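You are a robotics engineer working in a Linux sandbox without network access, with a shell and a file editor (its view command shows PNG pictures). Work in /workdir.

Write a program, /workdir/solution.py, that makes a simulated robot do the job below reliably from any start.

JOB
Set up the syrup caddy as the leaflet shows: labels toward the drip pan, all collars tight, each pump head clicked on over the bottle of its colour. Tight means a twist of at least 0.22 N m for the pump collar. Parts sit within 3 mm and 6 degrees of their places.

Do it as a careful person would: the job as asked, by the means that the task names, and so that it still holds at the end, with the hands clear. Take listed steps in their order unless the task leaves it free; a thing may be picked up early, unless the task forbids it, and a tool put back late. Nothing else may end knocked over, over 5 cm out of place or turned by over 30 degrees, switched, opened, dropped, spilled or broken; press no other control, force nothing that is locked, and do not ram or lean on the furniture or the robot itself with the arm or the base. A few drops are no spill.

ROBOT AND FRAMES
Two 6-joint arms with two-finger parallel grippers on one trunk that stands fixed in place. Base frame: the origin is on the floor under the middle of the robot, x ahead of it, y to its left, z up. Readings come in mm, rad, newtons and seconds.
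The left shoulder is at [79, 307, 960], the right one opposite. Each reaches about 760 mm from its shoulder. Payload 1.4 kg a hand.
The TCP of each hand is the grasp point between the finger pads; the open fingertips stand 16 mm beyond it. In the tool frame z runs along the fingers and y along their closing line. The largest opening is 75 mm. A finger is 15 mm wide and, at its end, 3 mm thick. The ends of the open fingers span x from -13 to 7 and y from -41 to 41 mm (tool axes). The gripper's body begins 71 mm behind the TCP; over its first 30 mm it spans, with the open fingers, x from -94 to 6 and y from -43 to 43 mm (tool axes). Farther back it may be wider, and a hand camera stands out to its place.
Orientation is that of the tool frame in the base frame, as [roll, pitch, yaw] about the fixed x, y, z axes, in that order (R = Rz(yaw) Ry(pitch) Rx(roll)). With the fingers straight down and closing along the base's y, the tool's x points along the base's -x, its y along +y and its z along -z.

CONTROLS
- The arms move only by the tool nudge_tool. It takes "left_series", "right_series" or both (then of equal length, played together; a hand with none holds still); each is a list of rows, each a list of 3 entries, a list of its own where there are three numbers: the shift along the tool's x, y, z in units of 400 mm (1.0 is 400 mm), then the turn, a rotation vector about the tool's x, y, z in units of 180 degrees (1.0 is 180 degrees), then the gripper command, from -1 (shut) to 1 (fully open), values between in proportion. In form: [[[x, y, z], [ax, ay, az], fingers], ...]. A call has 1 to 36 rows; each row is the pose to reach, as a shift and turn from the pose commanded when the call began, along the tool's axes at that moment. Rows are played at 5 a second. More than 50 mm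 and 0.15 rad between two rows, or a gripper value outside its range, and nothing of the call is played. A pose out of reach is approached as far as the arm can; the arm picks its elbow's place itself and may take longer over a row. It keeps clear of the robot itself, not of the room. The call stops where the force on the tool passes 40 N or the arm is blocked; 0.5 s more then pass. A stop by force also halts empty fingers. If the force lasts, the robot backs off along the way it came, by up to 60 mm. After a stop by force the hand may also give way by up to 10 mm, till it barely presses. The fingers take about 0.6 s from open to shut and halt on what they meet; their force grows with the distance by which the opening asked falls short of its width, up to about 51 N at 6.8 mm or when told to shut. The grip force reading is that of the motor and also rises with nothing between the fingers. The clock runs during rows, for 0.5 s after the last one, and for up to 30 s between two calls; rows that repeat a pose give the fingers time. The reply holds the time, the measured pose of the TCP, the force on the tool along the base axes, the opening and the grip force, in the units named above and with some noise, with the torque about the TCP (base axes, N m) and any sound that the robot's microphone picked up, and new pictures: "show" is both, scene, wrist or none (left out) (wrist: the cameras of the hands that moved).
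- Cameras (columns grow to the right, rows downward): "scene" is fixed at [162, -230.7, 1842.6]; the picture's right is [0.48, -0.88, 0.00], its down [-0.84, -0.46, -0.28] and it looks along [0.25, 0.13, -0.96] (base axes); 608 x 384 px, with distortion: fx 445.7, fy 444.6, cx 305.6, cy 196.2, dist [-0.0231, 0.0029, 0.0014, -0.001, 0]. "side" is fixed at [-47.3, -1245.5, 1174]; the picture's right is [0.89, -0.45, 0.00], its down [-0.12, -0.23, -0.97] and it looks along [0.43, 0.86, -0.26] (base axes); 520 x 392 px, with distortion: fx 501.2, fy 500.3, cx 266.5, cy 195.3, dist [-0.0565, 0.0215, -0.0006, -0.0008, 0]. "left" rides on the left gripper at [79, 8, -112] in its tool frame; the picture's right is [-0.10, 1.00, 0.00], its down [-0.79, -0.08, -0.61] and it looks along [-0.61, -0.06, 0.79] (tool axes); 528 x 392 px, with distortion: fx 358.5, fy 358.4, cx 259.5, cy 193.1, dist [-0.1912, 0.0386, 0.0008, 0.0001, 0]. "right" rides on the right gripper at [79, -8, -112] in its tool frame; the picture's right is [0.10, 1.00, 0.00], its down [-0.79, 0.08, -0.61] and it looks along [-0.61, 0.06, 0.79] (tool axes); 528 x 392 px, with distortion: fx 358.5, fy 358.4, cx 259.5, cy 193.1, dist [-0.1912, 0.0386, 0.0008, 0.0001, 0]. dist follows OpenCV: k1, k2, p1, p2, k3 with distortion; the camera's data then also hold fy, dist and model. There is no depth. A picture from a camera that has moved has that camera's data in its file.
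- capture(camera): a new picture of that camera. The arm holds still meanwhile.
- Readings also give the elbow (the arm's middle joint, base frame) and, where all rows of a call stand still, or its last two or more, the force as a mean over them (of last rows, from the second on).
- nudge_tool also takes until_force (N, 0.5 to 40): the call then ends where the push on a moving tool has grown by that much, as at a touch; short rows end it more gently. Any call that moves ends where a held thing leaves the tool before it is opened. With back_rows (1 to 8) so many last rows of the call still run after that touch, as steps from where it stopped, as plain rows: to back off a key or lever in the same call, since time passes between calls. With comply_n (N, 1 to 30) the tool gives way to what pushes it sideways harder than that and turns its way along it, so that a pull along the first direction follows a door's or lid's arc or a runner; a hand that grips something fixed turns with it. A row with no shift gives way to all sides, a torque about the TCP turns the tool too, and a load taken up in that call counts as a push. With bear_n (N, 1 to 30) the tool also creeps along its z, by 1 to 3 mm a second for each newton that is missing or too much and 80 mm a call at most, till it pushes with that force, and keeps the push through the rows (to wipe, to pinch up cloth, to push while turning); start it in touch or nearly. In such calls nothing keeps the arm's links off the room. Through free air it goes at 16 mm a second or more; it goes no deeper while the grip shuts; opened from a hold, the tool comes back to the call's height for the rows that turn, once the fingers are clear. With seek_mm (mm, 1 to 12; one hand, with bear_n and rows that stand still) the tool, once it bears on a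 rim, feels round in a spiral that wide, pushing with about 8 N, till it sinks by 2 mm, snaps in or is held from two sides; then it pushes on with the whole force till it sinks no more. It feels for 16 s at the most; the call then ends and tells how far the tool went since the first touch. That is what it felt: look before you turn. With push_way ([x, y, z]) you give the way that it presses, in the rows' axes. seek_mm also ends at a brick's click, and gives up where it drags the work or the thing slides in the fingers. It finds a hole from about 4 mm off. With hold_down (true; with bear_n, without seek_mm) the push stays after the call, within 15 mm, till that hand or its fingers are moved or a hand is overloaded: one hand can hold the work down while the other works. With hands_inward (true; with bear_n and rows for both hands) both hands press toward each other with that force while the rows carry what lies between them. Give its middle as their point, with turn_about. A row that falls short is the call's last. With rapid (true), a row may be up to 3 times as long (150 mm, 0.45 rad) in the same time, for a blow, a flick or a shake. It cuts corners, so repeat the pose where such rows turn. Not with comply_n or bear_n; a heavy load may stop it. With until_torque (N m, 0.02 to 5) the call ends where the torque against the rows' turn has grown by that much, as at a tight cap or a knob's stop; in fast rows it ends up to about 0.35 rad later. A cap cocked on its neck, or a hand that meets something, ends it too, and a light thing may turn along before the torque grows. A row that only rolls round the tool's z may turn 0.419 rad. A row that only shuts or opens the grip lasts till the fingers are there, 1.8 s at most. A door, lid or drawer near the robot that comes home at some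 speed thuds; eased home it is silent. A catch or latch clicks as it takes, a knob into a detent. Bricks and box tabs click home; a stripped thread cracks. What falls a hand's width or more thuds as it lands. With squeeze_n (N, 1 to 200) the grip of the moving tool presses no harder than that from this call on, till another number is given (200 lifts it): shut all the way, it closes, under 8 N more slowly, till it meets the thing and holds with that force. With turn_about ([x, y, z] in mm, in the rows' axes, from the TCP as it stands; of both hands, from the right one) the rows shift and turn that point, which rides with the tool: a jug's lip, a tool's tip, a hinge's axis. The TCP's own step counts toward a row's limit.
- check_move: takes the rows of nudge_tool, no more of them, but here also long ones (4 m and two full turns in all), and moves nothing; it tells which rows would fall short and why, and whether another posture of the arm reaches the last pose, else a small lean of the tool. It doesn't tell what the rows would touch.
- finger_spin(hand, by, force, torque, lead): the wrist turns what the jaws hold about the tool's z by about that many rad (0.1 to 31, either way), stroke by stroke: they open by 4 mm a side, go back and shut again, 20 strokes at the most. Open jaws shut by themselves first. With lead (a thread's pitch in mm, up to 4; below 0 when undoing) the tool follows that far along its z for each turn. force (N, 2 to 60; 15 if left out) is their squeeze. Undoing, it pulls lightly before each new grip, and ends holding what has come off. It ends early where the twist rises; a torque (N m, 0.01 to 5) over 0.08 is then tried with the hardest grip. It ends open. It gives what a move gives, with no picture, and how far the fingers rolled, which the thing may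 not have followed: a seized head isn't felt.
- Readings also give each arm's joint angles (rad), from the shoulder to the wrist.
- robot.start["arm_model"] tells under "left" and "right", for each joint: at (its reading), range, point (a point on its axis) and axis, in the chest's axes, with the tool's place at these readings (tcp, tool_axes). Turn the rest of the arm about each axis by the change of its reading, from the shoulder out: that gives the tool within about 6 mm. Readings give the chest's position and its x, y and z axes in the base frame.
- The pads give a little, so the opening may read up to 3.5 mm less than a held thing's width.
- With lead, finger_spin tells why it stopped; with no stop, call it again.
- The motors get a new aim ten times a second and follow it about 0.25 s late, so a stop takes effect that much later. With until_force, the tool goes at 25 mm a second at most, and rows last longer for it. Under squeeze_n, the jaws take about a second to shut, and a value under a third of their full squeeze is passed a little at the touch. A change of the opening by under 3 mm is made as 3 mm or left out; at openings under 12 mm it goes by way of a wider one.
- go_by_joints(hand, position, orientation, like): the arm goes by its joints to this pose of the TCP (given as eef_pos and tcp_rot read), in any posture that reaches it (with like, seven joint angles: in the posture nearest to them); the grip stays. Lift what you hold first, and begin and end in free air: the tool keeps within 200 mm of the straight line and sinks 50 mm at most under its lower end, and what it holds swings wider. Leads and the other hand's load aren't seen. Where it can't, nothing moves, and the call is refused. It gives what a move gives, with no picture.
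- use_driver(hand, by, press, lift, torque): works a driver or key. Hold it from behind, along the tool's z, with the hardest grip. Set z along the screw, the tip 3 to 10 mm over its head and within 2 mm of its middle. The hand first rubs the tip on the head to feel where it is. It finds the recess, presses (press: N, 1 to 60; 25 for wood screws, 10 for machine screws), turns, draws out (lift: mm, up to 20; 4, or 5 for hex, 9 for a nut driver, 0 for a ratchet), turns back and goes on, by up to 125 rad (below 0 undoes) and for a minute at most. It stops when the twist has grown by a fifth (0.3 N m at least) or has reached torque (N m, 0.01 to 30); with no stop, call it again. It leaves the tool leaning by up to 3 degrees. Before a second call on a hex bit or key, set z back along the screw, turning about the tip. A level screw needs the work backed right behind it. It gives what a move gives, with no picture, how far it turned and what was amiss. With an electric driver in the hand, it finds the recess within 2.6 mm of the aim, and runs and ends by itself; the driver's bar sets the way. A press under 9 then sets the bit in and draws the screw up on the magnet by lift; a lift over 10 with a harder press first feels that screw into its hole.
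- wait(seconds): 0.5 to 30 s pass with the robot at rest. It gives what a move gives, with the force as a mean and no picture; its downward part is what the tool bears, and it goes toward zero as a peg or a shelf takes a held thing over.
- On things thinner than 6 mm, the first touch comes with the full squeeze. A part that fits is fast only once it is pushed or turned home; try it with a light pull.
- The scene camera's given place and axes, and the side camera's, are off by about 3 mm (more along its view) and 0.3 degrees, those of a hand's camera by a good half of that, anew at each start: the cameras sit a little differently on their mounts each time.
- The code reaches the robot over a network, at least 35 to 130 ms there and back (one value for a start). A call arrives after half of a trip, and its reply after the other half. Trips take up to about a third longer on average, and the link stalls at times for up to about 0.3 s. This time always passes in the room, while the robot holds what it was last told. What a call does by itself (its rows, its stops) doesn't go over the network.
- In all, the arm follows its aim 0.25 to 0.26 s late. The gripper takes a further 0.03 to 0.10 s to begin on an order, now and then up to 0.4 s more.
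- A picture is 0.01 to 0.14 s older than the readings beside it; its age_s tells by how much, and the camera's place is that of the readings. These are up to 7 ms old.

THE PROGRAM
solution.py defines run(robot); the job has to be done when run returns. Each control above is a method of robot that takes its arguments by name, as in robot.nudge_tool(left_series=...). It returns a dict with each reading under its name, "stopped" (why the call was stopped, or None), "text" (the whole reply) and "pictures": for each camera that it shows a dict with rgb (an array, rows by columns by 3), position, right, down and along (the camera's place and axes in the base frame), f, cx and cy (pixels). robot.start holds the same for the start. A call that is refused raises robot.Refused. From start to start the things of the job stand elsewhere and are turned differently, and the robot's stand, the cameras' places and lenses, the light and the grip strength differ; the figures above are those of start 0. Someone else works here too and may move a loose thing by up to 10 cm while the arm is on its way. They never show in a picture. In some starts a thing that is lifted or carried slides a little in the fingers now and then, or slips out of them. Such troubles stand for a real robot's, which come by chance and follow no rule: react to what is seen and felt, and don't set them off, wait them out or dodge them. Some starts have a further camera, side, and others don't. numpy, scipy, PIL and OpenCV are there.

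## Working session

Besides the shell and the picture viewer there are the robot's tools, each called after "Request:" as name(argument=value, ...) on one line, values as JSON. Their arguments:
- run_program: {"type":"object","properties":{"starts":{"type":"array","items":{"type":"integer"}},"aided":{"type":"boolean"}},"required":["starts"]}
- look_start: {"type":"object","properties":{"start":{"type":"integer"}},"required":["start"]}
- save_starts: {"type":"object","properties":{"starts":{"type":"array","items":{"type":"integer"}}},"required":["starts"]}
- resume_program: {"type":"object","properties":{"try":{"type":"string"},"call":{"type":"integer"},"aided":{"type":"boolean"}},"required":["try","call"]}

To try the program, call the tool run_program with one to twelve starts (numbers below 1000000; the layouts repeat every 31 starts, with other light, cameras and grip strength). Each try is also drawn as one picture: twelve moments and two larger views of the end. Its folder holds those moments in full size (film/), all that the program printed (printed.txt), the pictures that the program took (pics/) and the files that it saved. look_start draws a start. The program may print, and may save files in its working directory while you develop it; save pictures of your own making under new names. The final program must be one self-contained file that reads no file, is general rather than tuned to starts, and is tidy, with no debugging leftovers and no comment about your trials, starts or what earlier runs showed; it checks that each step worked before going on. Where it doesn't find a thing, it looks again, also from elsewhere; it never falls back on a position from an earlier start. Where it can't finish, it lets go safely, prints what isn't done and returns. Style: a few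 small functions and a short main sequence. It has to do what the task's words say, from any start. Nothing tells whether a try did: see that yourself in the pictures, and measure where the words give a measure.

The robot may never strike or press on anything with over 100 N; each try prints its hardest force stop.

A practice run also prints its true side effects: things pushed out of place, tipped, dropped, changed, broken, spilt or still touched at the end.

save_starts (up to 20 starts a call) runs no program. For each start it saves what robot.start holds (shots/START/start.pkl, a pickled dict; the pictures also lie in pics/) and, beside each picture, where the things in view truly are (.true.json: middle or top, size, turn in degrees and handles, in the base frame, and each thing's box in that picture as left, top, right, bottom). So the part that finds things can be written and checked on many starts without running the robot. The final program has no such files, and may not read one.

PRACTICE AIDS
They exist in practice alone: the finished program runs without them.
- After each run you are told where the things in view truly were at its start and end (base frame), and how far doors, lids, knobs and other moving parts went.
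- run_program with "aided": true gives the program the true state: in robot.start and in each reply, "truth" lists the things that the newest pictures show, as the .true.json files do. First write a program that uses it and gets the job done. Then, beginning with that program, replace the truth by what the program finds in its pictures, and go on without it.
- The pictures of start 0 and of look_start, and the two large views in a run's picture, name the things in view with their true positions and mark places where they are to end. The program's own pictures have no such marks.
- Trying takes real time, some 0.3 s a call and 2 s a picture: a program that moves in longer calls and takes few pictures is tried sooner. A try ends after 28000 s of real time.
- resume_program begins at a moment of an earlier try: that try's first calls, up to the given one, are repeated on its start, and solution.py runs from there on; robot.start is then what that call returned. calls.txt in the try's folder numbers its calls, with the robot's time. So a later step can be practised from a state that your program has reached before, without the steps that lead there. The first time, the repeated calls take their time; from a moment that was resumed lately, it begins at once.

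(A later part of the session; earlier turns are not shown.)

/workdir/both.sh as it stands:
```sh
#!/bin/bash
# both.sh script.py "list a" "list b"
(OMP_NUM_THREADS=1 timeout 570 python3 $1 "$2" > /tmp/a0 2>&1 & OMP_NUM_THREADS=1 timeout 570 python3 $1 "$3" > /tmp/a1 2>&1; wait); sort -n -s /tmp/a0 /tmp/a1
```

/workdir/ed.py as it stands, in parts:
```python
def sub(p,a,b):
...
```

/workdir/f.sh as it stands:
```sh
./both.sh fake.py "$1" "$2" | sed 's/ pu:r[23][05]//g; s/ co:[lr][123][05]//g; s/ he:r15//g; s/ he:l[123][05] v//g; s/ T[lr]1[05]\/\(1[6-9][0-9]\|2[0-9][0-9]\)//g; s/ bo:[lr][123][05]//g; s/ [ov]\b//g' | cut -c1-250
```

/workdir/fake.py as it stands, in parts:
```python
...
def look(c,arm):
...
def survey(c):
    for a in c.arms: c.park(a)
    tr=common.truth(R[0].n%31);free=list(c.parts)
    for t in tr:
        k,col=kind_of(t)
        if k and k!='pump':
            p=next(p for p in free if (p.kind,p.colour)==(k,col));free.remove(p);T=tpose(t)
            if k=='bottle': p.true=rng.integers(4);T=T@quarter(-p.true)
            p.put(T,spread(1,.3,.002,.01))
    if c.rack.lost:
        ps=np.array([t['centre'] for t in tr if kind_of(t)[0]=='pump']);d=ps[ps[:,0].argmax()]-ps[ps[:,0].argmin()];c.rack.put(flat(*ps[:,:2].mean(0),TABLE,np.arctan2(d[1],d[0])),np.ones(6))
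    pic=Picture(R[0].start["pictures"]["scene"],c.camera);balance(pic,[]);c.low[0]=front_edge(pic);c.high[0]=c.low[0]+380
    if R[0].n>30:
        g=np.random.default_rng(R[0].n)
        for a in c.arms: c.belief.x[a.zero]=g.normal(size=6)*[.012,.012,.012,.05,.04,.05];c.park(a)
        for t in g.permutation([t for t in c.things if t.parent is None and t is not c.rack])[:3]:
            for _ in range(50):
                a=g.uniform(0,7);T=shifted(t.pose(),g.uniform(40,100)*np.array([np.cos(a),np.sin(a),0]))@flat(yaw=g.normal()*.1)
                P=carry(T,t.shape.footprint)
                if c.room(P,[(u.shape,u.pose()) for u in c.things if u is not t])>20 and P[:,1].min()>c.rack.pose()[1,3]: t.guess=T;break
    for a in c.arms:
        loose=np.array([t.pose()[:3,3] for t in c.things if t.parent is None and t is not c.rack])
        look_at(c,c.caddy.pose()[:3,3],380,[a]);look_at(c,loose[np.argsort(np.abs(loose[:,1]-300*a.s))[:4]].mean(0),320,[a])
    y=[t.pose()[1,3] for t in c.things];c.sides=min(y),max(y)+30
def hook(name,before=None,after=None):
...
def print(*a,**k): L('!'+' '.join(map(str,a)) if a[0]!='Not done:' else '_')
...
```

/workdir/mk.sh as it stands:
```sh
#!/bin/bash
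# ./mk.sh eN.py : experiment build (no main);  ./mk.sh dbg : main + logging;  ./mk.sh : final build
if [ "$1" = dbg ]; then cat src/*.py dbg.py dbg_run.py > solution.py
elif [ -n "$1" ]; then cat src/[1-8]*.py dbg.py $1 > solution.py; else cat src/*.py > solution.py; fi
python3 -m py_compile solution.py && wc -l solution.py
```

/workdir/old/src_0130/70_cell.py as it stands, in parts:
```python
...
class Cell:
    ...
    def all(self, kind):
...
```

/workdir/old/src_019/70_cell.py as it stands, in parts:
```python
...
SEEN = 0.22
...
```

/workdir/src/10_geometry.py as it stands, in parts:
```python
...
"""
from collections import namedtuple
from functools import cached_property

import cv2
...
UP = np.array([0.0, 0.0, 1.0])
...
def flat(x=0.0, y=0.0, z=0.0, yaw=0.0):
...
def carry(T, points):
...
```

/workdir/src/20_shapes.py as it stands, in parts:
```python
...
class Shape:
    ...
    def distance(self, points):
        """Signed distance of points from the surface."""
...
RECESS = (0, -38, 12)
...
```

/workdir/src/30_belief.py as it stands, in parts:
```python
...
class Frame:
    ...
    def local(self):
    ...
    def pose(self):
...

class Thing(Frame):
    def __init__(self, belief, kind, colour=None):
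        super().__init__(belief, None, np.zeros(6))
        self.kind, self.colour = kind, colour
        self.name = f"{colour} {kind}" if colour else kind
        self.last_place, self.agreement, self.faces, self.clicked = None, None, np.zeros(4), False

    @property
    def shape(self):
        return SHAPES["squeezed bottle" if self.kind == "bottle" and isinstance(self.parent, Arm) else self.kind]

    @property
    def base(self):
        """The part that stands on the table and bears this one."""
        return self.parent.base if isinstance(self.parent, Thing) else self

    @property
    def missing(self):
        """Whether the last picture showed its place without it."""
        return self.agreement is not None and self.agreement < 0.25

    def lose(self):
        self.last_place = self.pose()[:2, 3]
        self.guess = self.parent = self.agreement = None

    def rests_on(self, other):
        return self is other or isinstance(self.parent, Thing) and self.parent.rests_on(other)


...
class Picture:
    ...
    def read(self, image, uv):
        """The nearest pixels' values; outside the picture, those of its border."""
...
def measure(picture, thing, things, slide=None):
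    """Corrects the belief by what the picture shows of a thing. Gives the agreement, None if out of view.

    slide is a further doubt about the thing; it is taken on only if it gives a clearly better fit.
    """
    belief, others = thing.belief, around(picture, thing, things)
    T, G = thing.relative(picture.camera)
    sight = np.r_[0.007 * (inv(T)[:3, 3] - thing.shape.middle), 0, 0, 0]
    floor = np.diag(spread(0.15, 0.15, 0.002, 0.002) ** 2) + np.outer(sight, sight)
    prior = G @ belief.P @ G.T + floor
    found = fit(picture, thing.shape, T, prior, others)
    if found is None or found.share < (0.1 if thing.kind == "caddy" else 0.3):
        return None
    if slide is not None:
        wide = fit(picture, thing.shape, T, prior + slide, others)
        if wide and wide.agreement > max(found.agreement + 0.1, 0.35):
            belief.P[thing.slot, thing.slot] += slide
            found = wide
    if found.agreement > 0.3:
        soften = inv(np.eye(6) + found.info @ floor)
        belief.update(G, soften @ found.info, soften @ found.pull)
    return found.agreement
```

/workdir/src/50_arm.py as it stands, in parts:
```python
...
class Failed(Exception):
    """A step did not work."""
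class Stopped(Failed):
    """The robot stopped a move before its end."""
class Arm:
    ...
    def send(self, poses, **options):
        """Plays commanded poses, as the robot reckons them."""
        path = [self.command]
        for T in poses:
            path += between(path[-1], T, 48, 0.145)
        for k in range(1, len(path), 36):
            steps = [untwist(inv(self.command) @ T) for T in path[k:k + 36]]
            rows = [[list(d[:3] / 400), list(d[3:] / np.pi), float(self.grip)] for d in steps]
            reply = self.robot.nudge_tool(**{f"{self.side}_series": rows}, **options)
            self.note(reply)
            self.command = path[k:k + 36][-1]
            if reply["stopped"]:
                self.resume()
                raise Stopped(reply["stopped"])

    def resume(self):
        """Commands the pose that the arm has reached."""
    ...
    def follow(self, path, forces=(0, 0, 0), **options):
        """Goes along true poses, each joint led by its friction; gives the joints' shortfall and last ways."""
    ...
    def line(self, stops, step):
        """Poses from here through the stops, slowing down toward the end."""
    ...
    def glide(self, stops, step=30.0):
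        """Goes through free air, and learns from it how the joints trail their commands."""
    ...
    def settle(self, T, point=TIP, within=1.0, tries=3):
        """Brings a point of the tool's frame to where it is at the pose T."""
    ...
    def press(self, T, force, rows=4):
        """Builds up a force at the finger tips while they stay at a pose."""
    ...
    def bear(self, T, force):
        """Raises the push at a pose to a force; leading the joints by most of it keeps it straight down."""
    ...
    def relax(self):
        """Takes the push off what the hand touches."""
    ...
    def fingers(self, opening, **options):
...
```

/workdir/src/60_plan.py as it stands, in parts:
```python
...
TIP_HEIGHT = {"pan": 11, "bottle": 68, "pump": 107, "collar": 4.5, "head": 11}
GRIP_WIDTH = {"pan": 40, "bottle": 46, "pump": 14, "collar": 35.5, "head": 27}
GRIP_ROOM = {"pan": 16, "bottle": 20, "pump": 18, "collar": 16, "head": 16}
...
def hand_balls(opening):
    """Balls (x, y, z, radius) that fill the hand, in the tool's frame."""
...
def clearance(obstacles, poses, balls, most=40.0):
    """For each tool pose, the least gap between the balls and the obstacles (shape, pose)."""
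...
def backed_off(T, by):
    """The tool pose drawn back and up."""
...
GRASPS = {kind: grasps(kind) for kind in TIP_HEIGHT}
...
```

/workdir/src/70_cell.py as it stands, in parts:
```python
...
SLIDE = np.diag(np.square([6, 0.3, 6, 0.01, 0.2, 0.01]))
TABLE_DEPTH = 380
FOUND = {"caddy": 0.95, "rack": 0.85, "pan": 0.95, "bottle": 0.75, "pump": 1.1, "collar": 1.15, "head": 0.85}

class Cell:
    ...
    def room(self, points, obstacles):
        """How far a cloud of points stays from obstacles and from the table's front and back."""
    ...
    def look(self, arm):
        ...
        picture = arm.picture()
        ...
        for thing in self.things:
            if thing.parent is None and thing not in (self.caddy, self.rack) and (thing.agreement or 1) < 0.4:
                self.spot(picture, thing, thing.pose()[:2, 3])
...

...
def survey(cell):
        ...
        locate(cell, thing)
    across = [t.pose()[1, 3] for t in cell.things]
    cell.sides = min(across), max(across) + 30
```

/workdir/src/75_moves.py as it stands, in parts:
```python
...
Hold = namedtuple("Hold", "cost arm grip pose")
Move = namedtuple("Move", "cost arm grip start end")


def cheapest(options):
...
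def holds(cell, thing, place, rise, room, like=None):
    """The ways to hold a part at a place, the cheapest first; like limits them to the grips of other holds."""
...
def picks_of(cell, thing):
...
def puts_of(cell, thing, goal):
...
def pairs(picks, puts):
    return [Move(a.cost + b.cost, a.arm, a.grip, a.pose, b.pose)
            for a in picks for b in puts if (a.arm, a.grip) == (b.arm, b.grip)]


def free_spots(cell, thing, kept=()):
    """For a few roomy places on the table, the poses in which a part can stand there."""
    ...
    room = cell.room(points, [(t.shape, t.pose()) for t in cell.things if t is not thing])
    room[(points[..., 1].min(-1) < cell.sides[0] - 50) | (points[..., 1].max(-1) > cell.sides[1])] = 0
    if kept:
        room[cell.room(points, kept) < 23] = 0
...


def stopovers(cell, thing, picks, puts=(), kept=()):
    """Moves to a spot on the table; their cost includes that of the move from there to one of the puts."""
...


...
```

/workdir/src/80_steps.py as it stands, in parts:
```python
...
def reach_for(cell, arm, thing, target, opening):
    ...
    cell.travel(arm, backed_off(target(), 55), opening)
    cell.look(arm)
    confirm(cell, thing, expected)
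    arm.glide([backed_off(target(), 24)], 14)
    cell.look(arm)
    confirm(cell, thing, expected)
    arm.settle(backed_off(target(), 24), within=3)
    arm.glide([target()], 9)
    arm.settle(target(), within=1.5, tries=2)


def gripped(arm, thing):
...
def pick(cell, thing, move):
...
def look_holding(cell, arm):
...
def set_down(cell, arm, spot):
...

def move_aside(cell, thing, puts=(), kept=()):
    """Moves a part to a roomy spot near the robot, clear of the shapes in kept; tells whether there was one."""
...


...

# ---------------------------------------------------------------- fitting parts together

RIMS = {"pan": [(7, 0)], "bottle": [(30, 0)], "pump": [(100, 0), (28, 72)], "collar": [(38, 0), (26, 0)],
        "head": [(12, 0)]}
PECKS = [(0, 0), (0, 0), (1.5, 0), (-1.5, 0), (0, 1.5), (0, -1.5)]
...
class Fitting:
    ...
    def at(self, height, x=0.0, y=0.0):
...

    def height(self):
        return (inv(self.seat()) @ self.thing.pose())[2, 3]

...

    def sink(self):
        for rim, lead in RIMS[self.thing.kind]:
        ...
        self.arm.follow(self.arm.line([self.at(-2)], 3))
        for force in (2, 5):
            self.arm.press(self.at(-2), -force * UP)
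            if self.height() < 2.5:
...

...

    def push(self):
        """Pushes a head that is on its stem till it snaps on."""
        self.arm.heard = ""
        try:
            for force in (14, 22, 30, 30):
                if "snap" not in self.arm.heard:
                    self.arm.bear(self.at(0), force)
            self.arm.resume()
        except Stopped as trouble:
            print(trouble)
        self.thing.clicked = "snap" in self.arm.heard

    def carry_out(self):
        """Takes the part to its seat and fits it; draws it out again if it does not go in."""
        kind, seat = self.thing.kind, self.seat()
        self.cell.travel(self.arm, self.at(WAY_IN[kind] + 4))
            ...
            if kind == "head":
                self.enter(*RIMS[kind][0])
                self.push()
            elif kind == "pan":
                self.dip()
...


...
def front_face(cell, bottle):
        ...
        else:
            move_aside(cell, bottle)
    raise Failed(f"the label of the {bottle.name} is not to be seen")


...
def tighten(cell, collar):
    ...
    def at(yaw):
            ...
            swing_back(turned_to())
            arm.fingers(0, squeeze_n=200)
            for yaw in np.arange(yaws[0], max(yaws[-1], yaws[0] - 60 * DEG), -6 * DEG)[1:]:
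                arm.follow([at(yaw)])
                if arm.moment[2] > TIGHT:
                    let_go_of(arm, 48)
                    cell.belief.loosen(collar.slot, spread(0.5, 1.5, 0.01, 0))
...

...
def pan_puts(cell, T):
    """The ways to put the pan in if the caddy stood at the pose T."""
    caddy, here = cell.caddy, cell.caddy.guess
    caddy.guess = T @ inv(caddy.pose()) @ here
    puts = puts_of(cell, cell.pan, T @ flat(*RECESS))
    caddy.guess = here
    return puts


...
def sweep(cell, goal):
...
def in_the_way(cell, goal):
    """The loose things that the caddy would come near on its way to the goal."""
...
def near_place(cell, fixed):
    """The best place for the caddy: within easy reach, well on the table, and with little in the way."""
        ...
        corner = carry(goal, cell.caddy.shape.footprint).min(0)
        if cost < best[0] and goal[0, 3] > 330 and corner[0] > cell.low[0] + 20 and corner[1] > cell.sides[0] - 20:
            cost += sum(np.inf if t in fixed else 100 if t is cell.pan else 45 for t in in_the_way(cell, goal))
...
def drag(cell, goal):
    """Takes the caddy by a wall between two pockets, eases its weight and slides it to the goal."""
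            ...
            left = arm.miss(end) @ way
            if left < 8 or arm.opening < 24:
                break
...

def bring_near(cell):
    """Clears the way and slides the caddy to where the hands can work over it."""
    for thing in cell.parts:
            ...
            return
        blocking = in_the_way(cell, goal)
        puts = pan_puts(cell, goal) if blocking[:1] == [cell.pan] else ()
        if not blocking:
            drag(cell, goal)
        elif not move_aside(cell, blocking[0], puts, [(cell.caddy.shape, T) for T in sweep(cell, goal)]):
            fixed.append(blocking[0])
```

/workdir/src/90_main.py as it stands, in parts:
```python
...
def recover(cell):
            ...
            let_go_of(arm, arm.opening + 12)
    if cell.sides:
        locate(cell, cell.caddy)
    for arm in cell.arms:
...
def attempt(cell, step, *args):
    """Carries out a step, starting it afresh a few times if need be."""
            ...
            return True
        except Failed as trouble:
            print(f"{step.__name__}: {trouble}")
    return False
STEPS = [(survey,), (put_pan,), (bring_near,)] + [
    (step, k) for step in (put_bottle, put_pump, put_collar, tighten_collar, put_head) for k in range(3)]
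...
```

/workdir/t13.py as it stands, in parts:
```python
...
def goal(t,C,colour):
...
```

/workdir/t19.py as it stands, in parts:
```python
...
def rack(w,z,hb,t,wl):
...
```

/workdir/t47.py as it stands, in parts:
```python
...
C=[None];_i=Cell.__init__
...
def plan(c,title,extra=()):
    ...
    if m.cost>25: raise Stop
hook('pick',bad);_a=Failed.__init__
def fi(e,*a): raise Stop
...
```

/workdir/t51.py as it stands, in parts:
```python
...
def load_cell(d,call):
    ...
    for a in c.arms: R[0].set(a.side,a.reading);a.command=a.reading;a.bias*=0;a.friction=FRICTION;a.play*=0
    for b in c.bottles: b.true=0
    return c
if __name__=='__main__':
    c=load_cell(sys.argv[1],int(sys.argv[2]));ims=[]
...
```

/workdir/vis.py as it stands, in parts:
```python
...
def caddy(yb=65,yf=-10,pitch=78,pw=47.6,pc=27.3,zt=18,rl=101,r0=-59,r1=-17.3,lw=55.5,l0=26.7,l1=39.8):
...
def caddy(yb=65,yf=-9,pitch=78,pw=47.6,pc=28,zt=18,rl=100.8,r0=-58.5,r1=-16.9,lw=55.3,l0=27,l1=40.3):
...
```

```bash
cd /workdir && cat ed.py && cat > p1.py <<'E'
from ed import sub
sub('src/10_geometry.py','from collections import namedtuple\n','from collections import namedtuple\nfrom contextlib import contextmanager\n')
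# thresholds
sub('src/30_belief.py','''class Thing(Frame):
''','''SEEN = {"caddy": 0.42, "rack": 0.38, "pan": 0.38, "bottle": 0.28, "pump": 0.27, "collar": 0.38, "head": 0.42}


class Thing(Frame):
''')
sub('src/30_belief.py','self.agreement is not None and self.agreement < 0.25','self.agreement is not None and self.agreement < SEEN[self.kind]')
sub('src/30_belief.py','    if found.agreement > 0.3:\n','    if found.agreement > SEEN[thing.kind]:\n')
sub('src/70_cell.py','(thing.agreement or 1) < 0.4:','(thing.agreement or 1) < 0.43:')
sub('src/70_cell.py','''    across = [t.pose()[1, 3] for t in cell.things]
    cell.sides = min(across), max(across) + 30
''','''    cell.sides = cell.rack.pose()[1, 3] + np.array([10, TABLE_WIDTH])
''')
sub('src/70_cell.py','TABLE_DEPTH = 380\n','TABLE_DEPTH, TABLE_WIDTH = 380, 660\n')
sub('src/90_main.py','    if cell.sides:\n','    if cell.sides is not None:\n')
sub('src/90_main.py','except Failed as trouble:\n            print(f"{step','except (Failed, cell.robot.Refused) as trouble:\n            print(f"{step')
sub('src/50_arm.py','''            if reply["stopped"]:
                self.resume()
                raise Stopped(reply["stopped"])
''','''            if reply["stopped"] or "out of reach" in reply["text"]:
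                self.resume()
                raise Stopped(reply["stopped"] or "the pose is out of reach")
''')
# moves
sub('src/75_moves.py','''Move = namedtuple("Move", "cost arm grip start end")
''','''Move = namedtuple("Move", "cost arm grip start end final")


@contextmanager
def supposing(poses):
    """Plans as if some loose parts stood at other poses, or (None) were not there."""
    guesses = {thing: thing.guess for thing in poses}
    for thing, T in poses.items():
        thing.guess = None if T is None else T @ inv(thing.pose()) @ thing.guess
    yield
    for thing, guess in guesses.items():
        thing.guess = guess
''')
sub('src/75_moves.py','a.arm, a.grip, a.pose, b.pose)\n','a.arm, a.grip, a.pose, b.pose, True)\n')
sub('src/75_moves.py','''    room[(points[..., 1].min(-1) < cell.sides[0] - 50) | (points[..., 1].max(-1) > cell.sides[1])] = 0
''','''    room[points[..., 1].max(-1) > cell.sides[1]] = 0
''')
s=open('src/75_moves.py').read();i=s.index('def stopovers')
open('src/75_moves.py','w').write(s[:i]+'''def stopover(cell, thing, puts=(), kept=()):
    """The cheapest move to a spot clear of the shapes in kept, with the cost of going on to one of the puts."""
    picks, moves = picks_of(cell, thing), []
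    enough = sum(found[0].cost for found in (picks, puts) if found) + 4
    for spots in free_spots(cell, thing, kept):
        for spot in spots:
            onward = cheapest(pairs(holds(cell, thing, spot, 25, GRIP_ROOM[thing.kind], puts), puts))
            if onward or not puts:
                moves += [move._replace(cost=move.cost + 1 + (onward.cost if puts else 0), final=False)
                          for move in pairs(picks, holds(cell, thing, spot, 25, 14, picks))]
        if moves and cheapest(moves).cost < enough:
            break
    return cheapest(moves)


def next_move(cell, thing, goal):
    """The move of a part to its goal, or to a spot on the way where the grip is changed."""
    picks, puts = picks_of(cell, thing), puts_of(cell, thing, goal)
    move = cheapest(pairs(picks, puts))
    if thing.kind != "pump" and picks and puts and (not move or move.cost > picks[0].cost + puts[0].cost + 3):
        move = cheapest(filter(None, (move, stopover(cell, thing, puts))))
    return move


def hinders(other, thing, move):
    """Whether another part stands in the way of a move, or of the hand that makes it."""
    hand = [backed_off(T @ GRASPS[thing.kind][move.grip], by) for T in (move.start, move.end) for by in (0, 55)]
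    gap = thing.shape.distance(carry(inv(move.end) @ other.pose(), other.shape.footprint)).min()
    return gap < 23 or clearance([(other.shape, other.pose())], hand, hand_balls(60)).min() < 5
''')
s=open('src/80_steps.py').read();i=s.index('def move_aside');j=s.index('# ---------------------------------------------------------------- fitting parts')
open('src/80_steps.py','w').write(s[:i]+'''def move_aside(cell, thing, move):
    """Carries out a move to a spot on the table; tells whether there was one."""
    if move:
        pick(cell, thing, move)
        set_down(cell, move.arm, move.end)
    return bool(move)


def with_room(cell, thing, plan, kept=()):
    """The move that plan() gives. If it gives none, the small parts that hinder one are first moved aside."""
    move = plan()
    if move:
        return move
    loose = [t for t in cell.things if t.parent is None and t not in (thing, cell.caddy, cell.rack, cell.pan)]
    with supposing(dict.fromkeys(loose)):
        move = plan()
    for other in loose:
        if move and not other.lost and hinders(other, thing, move):
            move_aside(cell, other, stopover(cell, other, kept=[*kept, (thing.shape, move.end)]))
    return plan()


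def fetch(cell, thing, goal):
    """Gets a part into a grip in which it can be put at goal(); gives the arm and the turn it will have there."""
    for _ in range(4):
        move = with_room(cell, thing, lambda: next_move(cell, thing, goal()))
        if move and move.final:
            turn = inv(goal()) @ move.end
            pick(cell, thing, move)
            return move.arm, turn
        if not move_aside(cell, thing, move):
            break
    raise Failed(f"there is no way to reach the {thing.name} or its place")


'''+s[j:])
sub('src/80_steps.py','            move_aside(cell, bottle)\n','            move_aside(cell, bottle, stopover(cell, bottle))\n')
sub('src/80_steps.py','''    caddy, here = cell.caddy, cell.caddy.guess
    caddy.guess = T @ inv(caddy.pose()) @ here
    puts = puts_of(cell, cell.pan, T @ flat(*RECESS))
    caddy.guess = here
    return puts
''','''    with supposing({cell.caddy: T}):
        return puts_of(cell, cell.pan, T @ flat(*RECESS))
''')
sub('src/80_steps.py','''        blocking = in_the_way(cell, goal)
        puts = pan_puts(cell, goal) if blocking[:1] == [cell.pan] else ()
        if not blocking:
            drag(cell, goal)
        elif not move_aside(cell, blocking[0], puts, [(cell.caddy.shape, T) for T in sweep(cell, goal)]):
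            fixed.append(blocking[0])
''','''        blocking = in_the_way(cell, goal)
        if not blocking:
            drag(cell, goal)
        elif not clear_away(cell, blocking[0], goal):
            fixed.append(blocking[0])
''')
sub('src/80_steps.py','''def bring_near(cell):
''','''def clear_away(cell, thing, goal):
    """Moves a part off the caddy's way to the goal; tells whether there was room for it."""
    kept = [(cell.caddy.shape, T) for T in sweep(cell, goal)]
    puts = pan_puts(cell, goal) if thing is cell.pan else ()
    return move_aside(cell, thing, with_room(cell, thing, lambda: stopover(cell, thing, puts, kept), kept))


def bring_near(cell):
''')
sub('src/80_steps.py','corner[1] > cell.sides[0] - 20:','corner[1] > cell.sides[0] - 30:')
sub('src/80_steps.py','''    arm.fingers(0, squeeze_n=200)
    shift = (goal''','''    arm.fingers(0, squeeze_n=200)
    if not gripped(arm, caddy):
        caddy.lose()
        raise Failed("the fingers missed the caddy")
    shift = (goal''')
sub('src/80_steps.py','if left < 8 or arm.opening < 24:','if left < 8 or not gripped(arm, caddy):')
sub('src/60_plan.py','"collar": 35.5, "head": 27}','"collar": 35.5, "head": 27, "caddy": 31}')
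sub('src/80_steps.py','''    cell.look(arm)
    if cell.caddy.missing:
        cell.caddy.lose()
        raise Failed("the caddy has moved")
''','''    cell.look(arm)


def check_caddy(cell):
    """Makes sure that the last picture showed the caddy, or something on it, where it was."""
    measured = [t for t in cell.things if t.base is cell.caddy and t.agreement is not None]
    if measured and all(t.missing for t in measured):
        cell.caddy.lose()
        raise Failed("the caddy has moved")
''')
sub('src/80_steps.py','"collar": [(38, 0), (26, 0)],','"collar": [(38, 0), (11, 15)],')
s=open('src/80_steps.py').read();i=s.index('    def height(self):');j=s.index('    def sink(self):')
open('src/80_steps.py','w').write(s[:i]+'''    def offset(self, lead=0):
        """Where the part's axis, at the height lead, is from the seat."""
        return carry(inv(self.seat()) @ self.thing.pose(), UP * lead)

    def height(self):
        return self.offset()[2]

    def line_up(self, target, lead=0):
        """Brings the part just over a rim, to target(gap), minding its axis at the height lead."""
        self.arm.glide([target(9)], 8)
        look_holding(self.cell, self.arm)
        check_caddy(self.cell)
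        point = carry(self.thing.local(), UP * lead)
        self.arm.settle(target(9), point, 1, 2)
        self.arm.glide([target(4)], 2.5)
        self.arm.settle(target(4), point, 0.7, 2)

    def passes(self, rim, T):
        """Whether the part sinks past a rim under a light push; a head then has to stand a firm one."""
        head = self.thing.kind == "head"
        for force in (5, 9) if head else (4,):
            if self.height() > rim - 4:
                self.arm.press(T, -force * UP)
        return self.height() < rim - 4 and (not head or self.push())

    def enter(self, rim, lead):
        """Gets the part past a rim that it meets at that height, trying round about if it lands on it."""
        drift = np.zeros(2)
        for peck in PECKS:
            x, y = peck - drift
            self.line_up(lambda gap: self.at(rim + gap, x, y), lead)
            self.arm.follow(self.arm.line([self.at(rim - 6, x, y)], 1.5))
            drift += (self.offset(lead)[:2] - peck) / 2
            if self.passes(rim, self.at(rim - 6, x, y)):
                return
            self.arm.relax()
        raise Failed(f"the {self.thing.name} does not go in")

'''+s[j:])
sub('src/80_steps.py','        for force in (2, 5):\n','        for force in (2, 5, 5):\n')
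s=open('src/80_steps.py').read();i=s.index('    def push(self):');j=s.index('    def carry_out(self):')
open('src/80_steps.py','w').write(s[:i]+'''    def push(self):
        """Pushes a head till it snaps on, as long as it is on its stem; tells whether it is."""
        self.arm.heard, on_stem = "", True
        with suppress(Stopped):
            for force in (14, 22, 30, 30):
                if on_stem and "snap" not in self.arm.heard:
                    self.arm.bear(self.at(0), force)
                    on_stem = -12 < self.height() < 5.5
            self.arm.resume()
        self.thing.clicked = "snap" in self.arm.heard
        if self.height() < -12:
            raise Failed(f"the {self.thing.name} has slid off its stem")
        return on_stem or self.thing.clicked

'''+s[j:])
sub('src/10_geometry.py','import contextmanager','import contextmanager, suppress')
sub('src/80_steps.py','''                self.enter(*RIMS[kind][0])
                self.push()
''','''                self.enter(*RIMS[kind][0])
''')
sub('fake.py',"y=[t.pose()[1,3] for t in c.things];c.sides=min(y),max(y)+30","c.sides=c.rack.pose()[1,3]+np.array([10,TABLE_WIDTH])")
sub('t47.py',"hook('pick',bad);","")
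sub('t51.py',"    for b in c.bottles: b.true=0\n","    for b in c.bottles: b.true=0\n    c.sides=c.rack.pose()[1,3]+np.array([10,TABLE_WIDTH])\n")
E
python3 p1.py && ./mk.sh && python3 t51.py 021_start63 12 1 | cut -c1-900
```

```text
def sub(p,a,b):
    p='/workdir/'+p;s=open(p).read();assert s.count(a)==1,(p,a,s.count(a));open(p,'w').write(s.replace(a,b))
1863 solution.py
pa:r10 v DRAG[-105   20] over0 pa:r10 o bo:r35 o bo:l20 v bo:r20 bo:l35 pu:r25 pu:r30 pu:r35 co:l20 v co:r20 co:r30 co:l25 Tr10/210 Tr15/199 Tr10/200 he:l15 v he:r15 he:l15 v he:r15 he:l15 v he:r15
```

```bash
cd /workdir && time ./f.sh "range(0,31,2)" "range(1,31,2)"
```

```text
0 932s 93p cpu14 pa:r10 DRAG[-45 -40] over5 Tr15/149
1 986s 99p cpu23 pa:r10 DRAG[-105   20] over0 pa:r10
2 998s 101p cpu19 pa:r15 DRAG[-90 -20] over9 DRAG[-30   0] over0
3 954s 96p cpu17 pa:r20 DRAG[-120  -40] over0 Tr15/150 he:l15 he:l30(6)
4 919s 90p cpu14 pa:r10 DRAG[-60 -40] over6 Tr15/140
5 990s 101p cpu19 pa:r20 DRAG[-165  -20] over0
6 907s 89p cpu13 pa:r15 DRAG[-90   0] over0
7 991s 100p cpu21 pa:r20 DRAG[-150    0] over0 he:l15 he:l5
8 854s 83p cpu11 pa:r10 DRAG[-30   0] over0
9 932s 92p cpu14 pa:r10 DRAG[-45   0] over0
10 925s 91p cpu15 pa:l20 DRAG[-150  -40] over0 he:l15 he:l15
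11 970s 98p cpu19 DRAG[-30 -60] over0 pa:r20 DRAG[-180    0] over0 Tr15/150
12 937s 93p cpu16 pa:r15 DRAG[-150  -60] over0
13 946s 92p cpu12 DRAG[-30   0] over0 pa:r20 DRAG[-60   0] over0
14 1052s 112p cpu22 DRAG[-30   0] over0 pa:r15 DRAG[-120    0] over0 bo:l45 Tr15/150
15 1082s 112p cpu19 DRAG[-30   0] over0 pa:r15 DRAG[-105  -40] over0 bo:l50
16 884s 85p cpu11 pa:r10 DRAG[-75   0] over0
17 903s 88p cpu12 pa:r15 DRAG[-90   0] over0
18 959s 93p cpu15 pa:r15 DRAG[-165    0] over0
19 944s 92p cpu13 pa:r15 DRAG[-105  -40] over2 Tr15/140
20 1029s 106p cpu19 DRAG[-45 -60] over0 pa:r25 DRAG[-165    0] over19 Tr20/130 he:l30(7) he:l15
21 985s 101p cpu18 pa:r15 DRAG[-60 -20] over0 pa:r25 DRAG[-45 -20] over0 he:l40
22 945s 93p cpu23 pa:r20 DRAG[-150   20] over3 Tl15/150 he:l15 he:l10(11)
23 928s 92p cpu14 pa:r15 DRAG[-120    0] over0
24 885s 90p cpu13 pa:r10 DRAG[-15 -20] over0 he:r10
25 957s 93p cpu14 pa:r20 DRAG[-150  -20] over0 he:r10
26 1032s 106p cpu19 pa:r30 DRAG[-120  -80] over28 bo:l5 pu:r40 Tl20/130 Tr20/130 he:l20(7) he:r25(9)
27 996s 101p cpu18 pa:r15 DRAG[-60 -60] over0
28 969s 98p cpu18 pa:r10 DRAG[-30   0] over0 he:l40
29 1027s 104p cpu26 pa:r10 DRAG[-75 -20] over0 pa:r15 co:l5 Tr15/150 he:l30(6)
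30 904s 87p cpu12 pa:r10 DRAG[-30   0] over0
real	4m25.878s
user	8m33.063s
sys	0m9.964s
```

```bash
cd /workdir && cat > t56.py <<'E'
import sys;exec(open('/workdir/t51.py').read().rsplit("if __name__",1)[0])
c=load_cell('021_start63',12);c.sides[0]+=float(sys.argv[1]);ims=[];Failed.__init__=_a
def snap(c,t,m):
    if len(ims)<4: ims.append(plan(c,'%d %s %.1f'%(len(ims),t.name,m.cost),[near_place(c,[c.rack])]))
hook('pick',snap);t0=time.time()
for st in STEPS[1:3]: attempt(c,*st)
print_(*R[0].log,time.time()-t0)
while len(ims)<4: ims.append(plan(C[0],'end'))
cv2.imwrite('view/a.png',np.vstack([np.hstack(ims[i:i+2]) for i in range(0,len(ims),2)]))
E
python3 t56.py 70
```

```text
he:l20 v he:r25 v co:l5 v pa:r15 v DRAG[-105   20] over0 pa:r20 18.629570245742798
```

```bash
cd /workdir && ./mk.sh dbg && cp -r src old/src_022
```

```text
1982 solution.py
```

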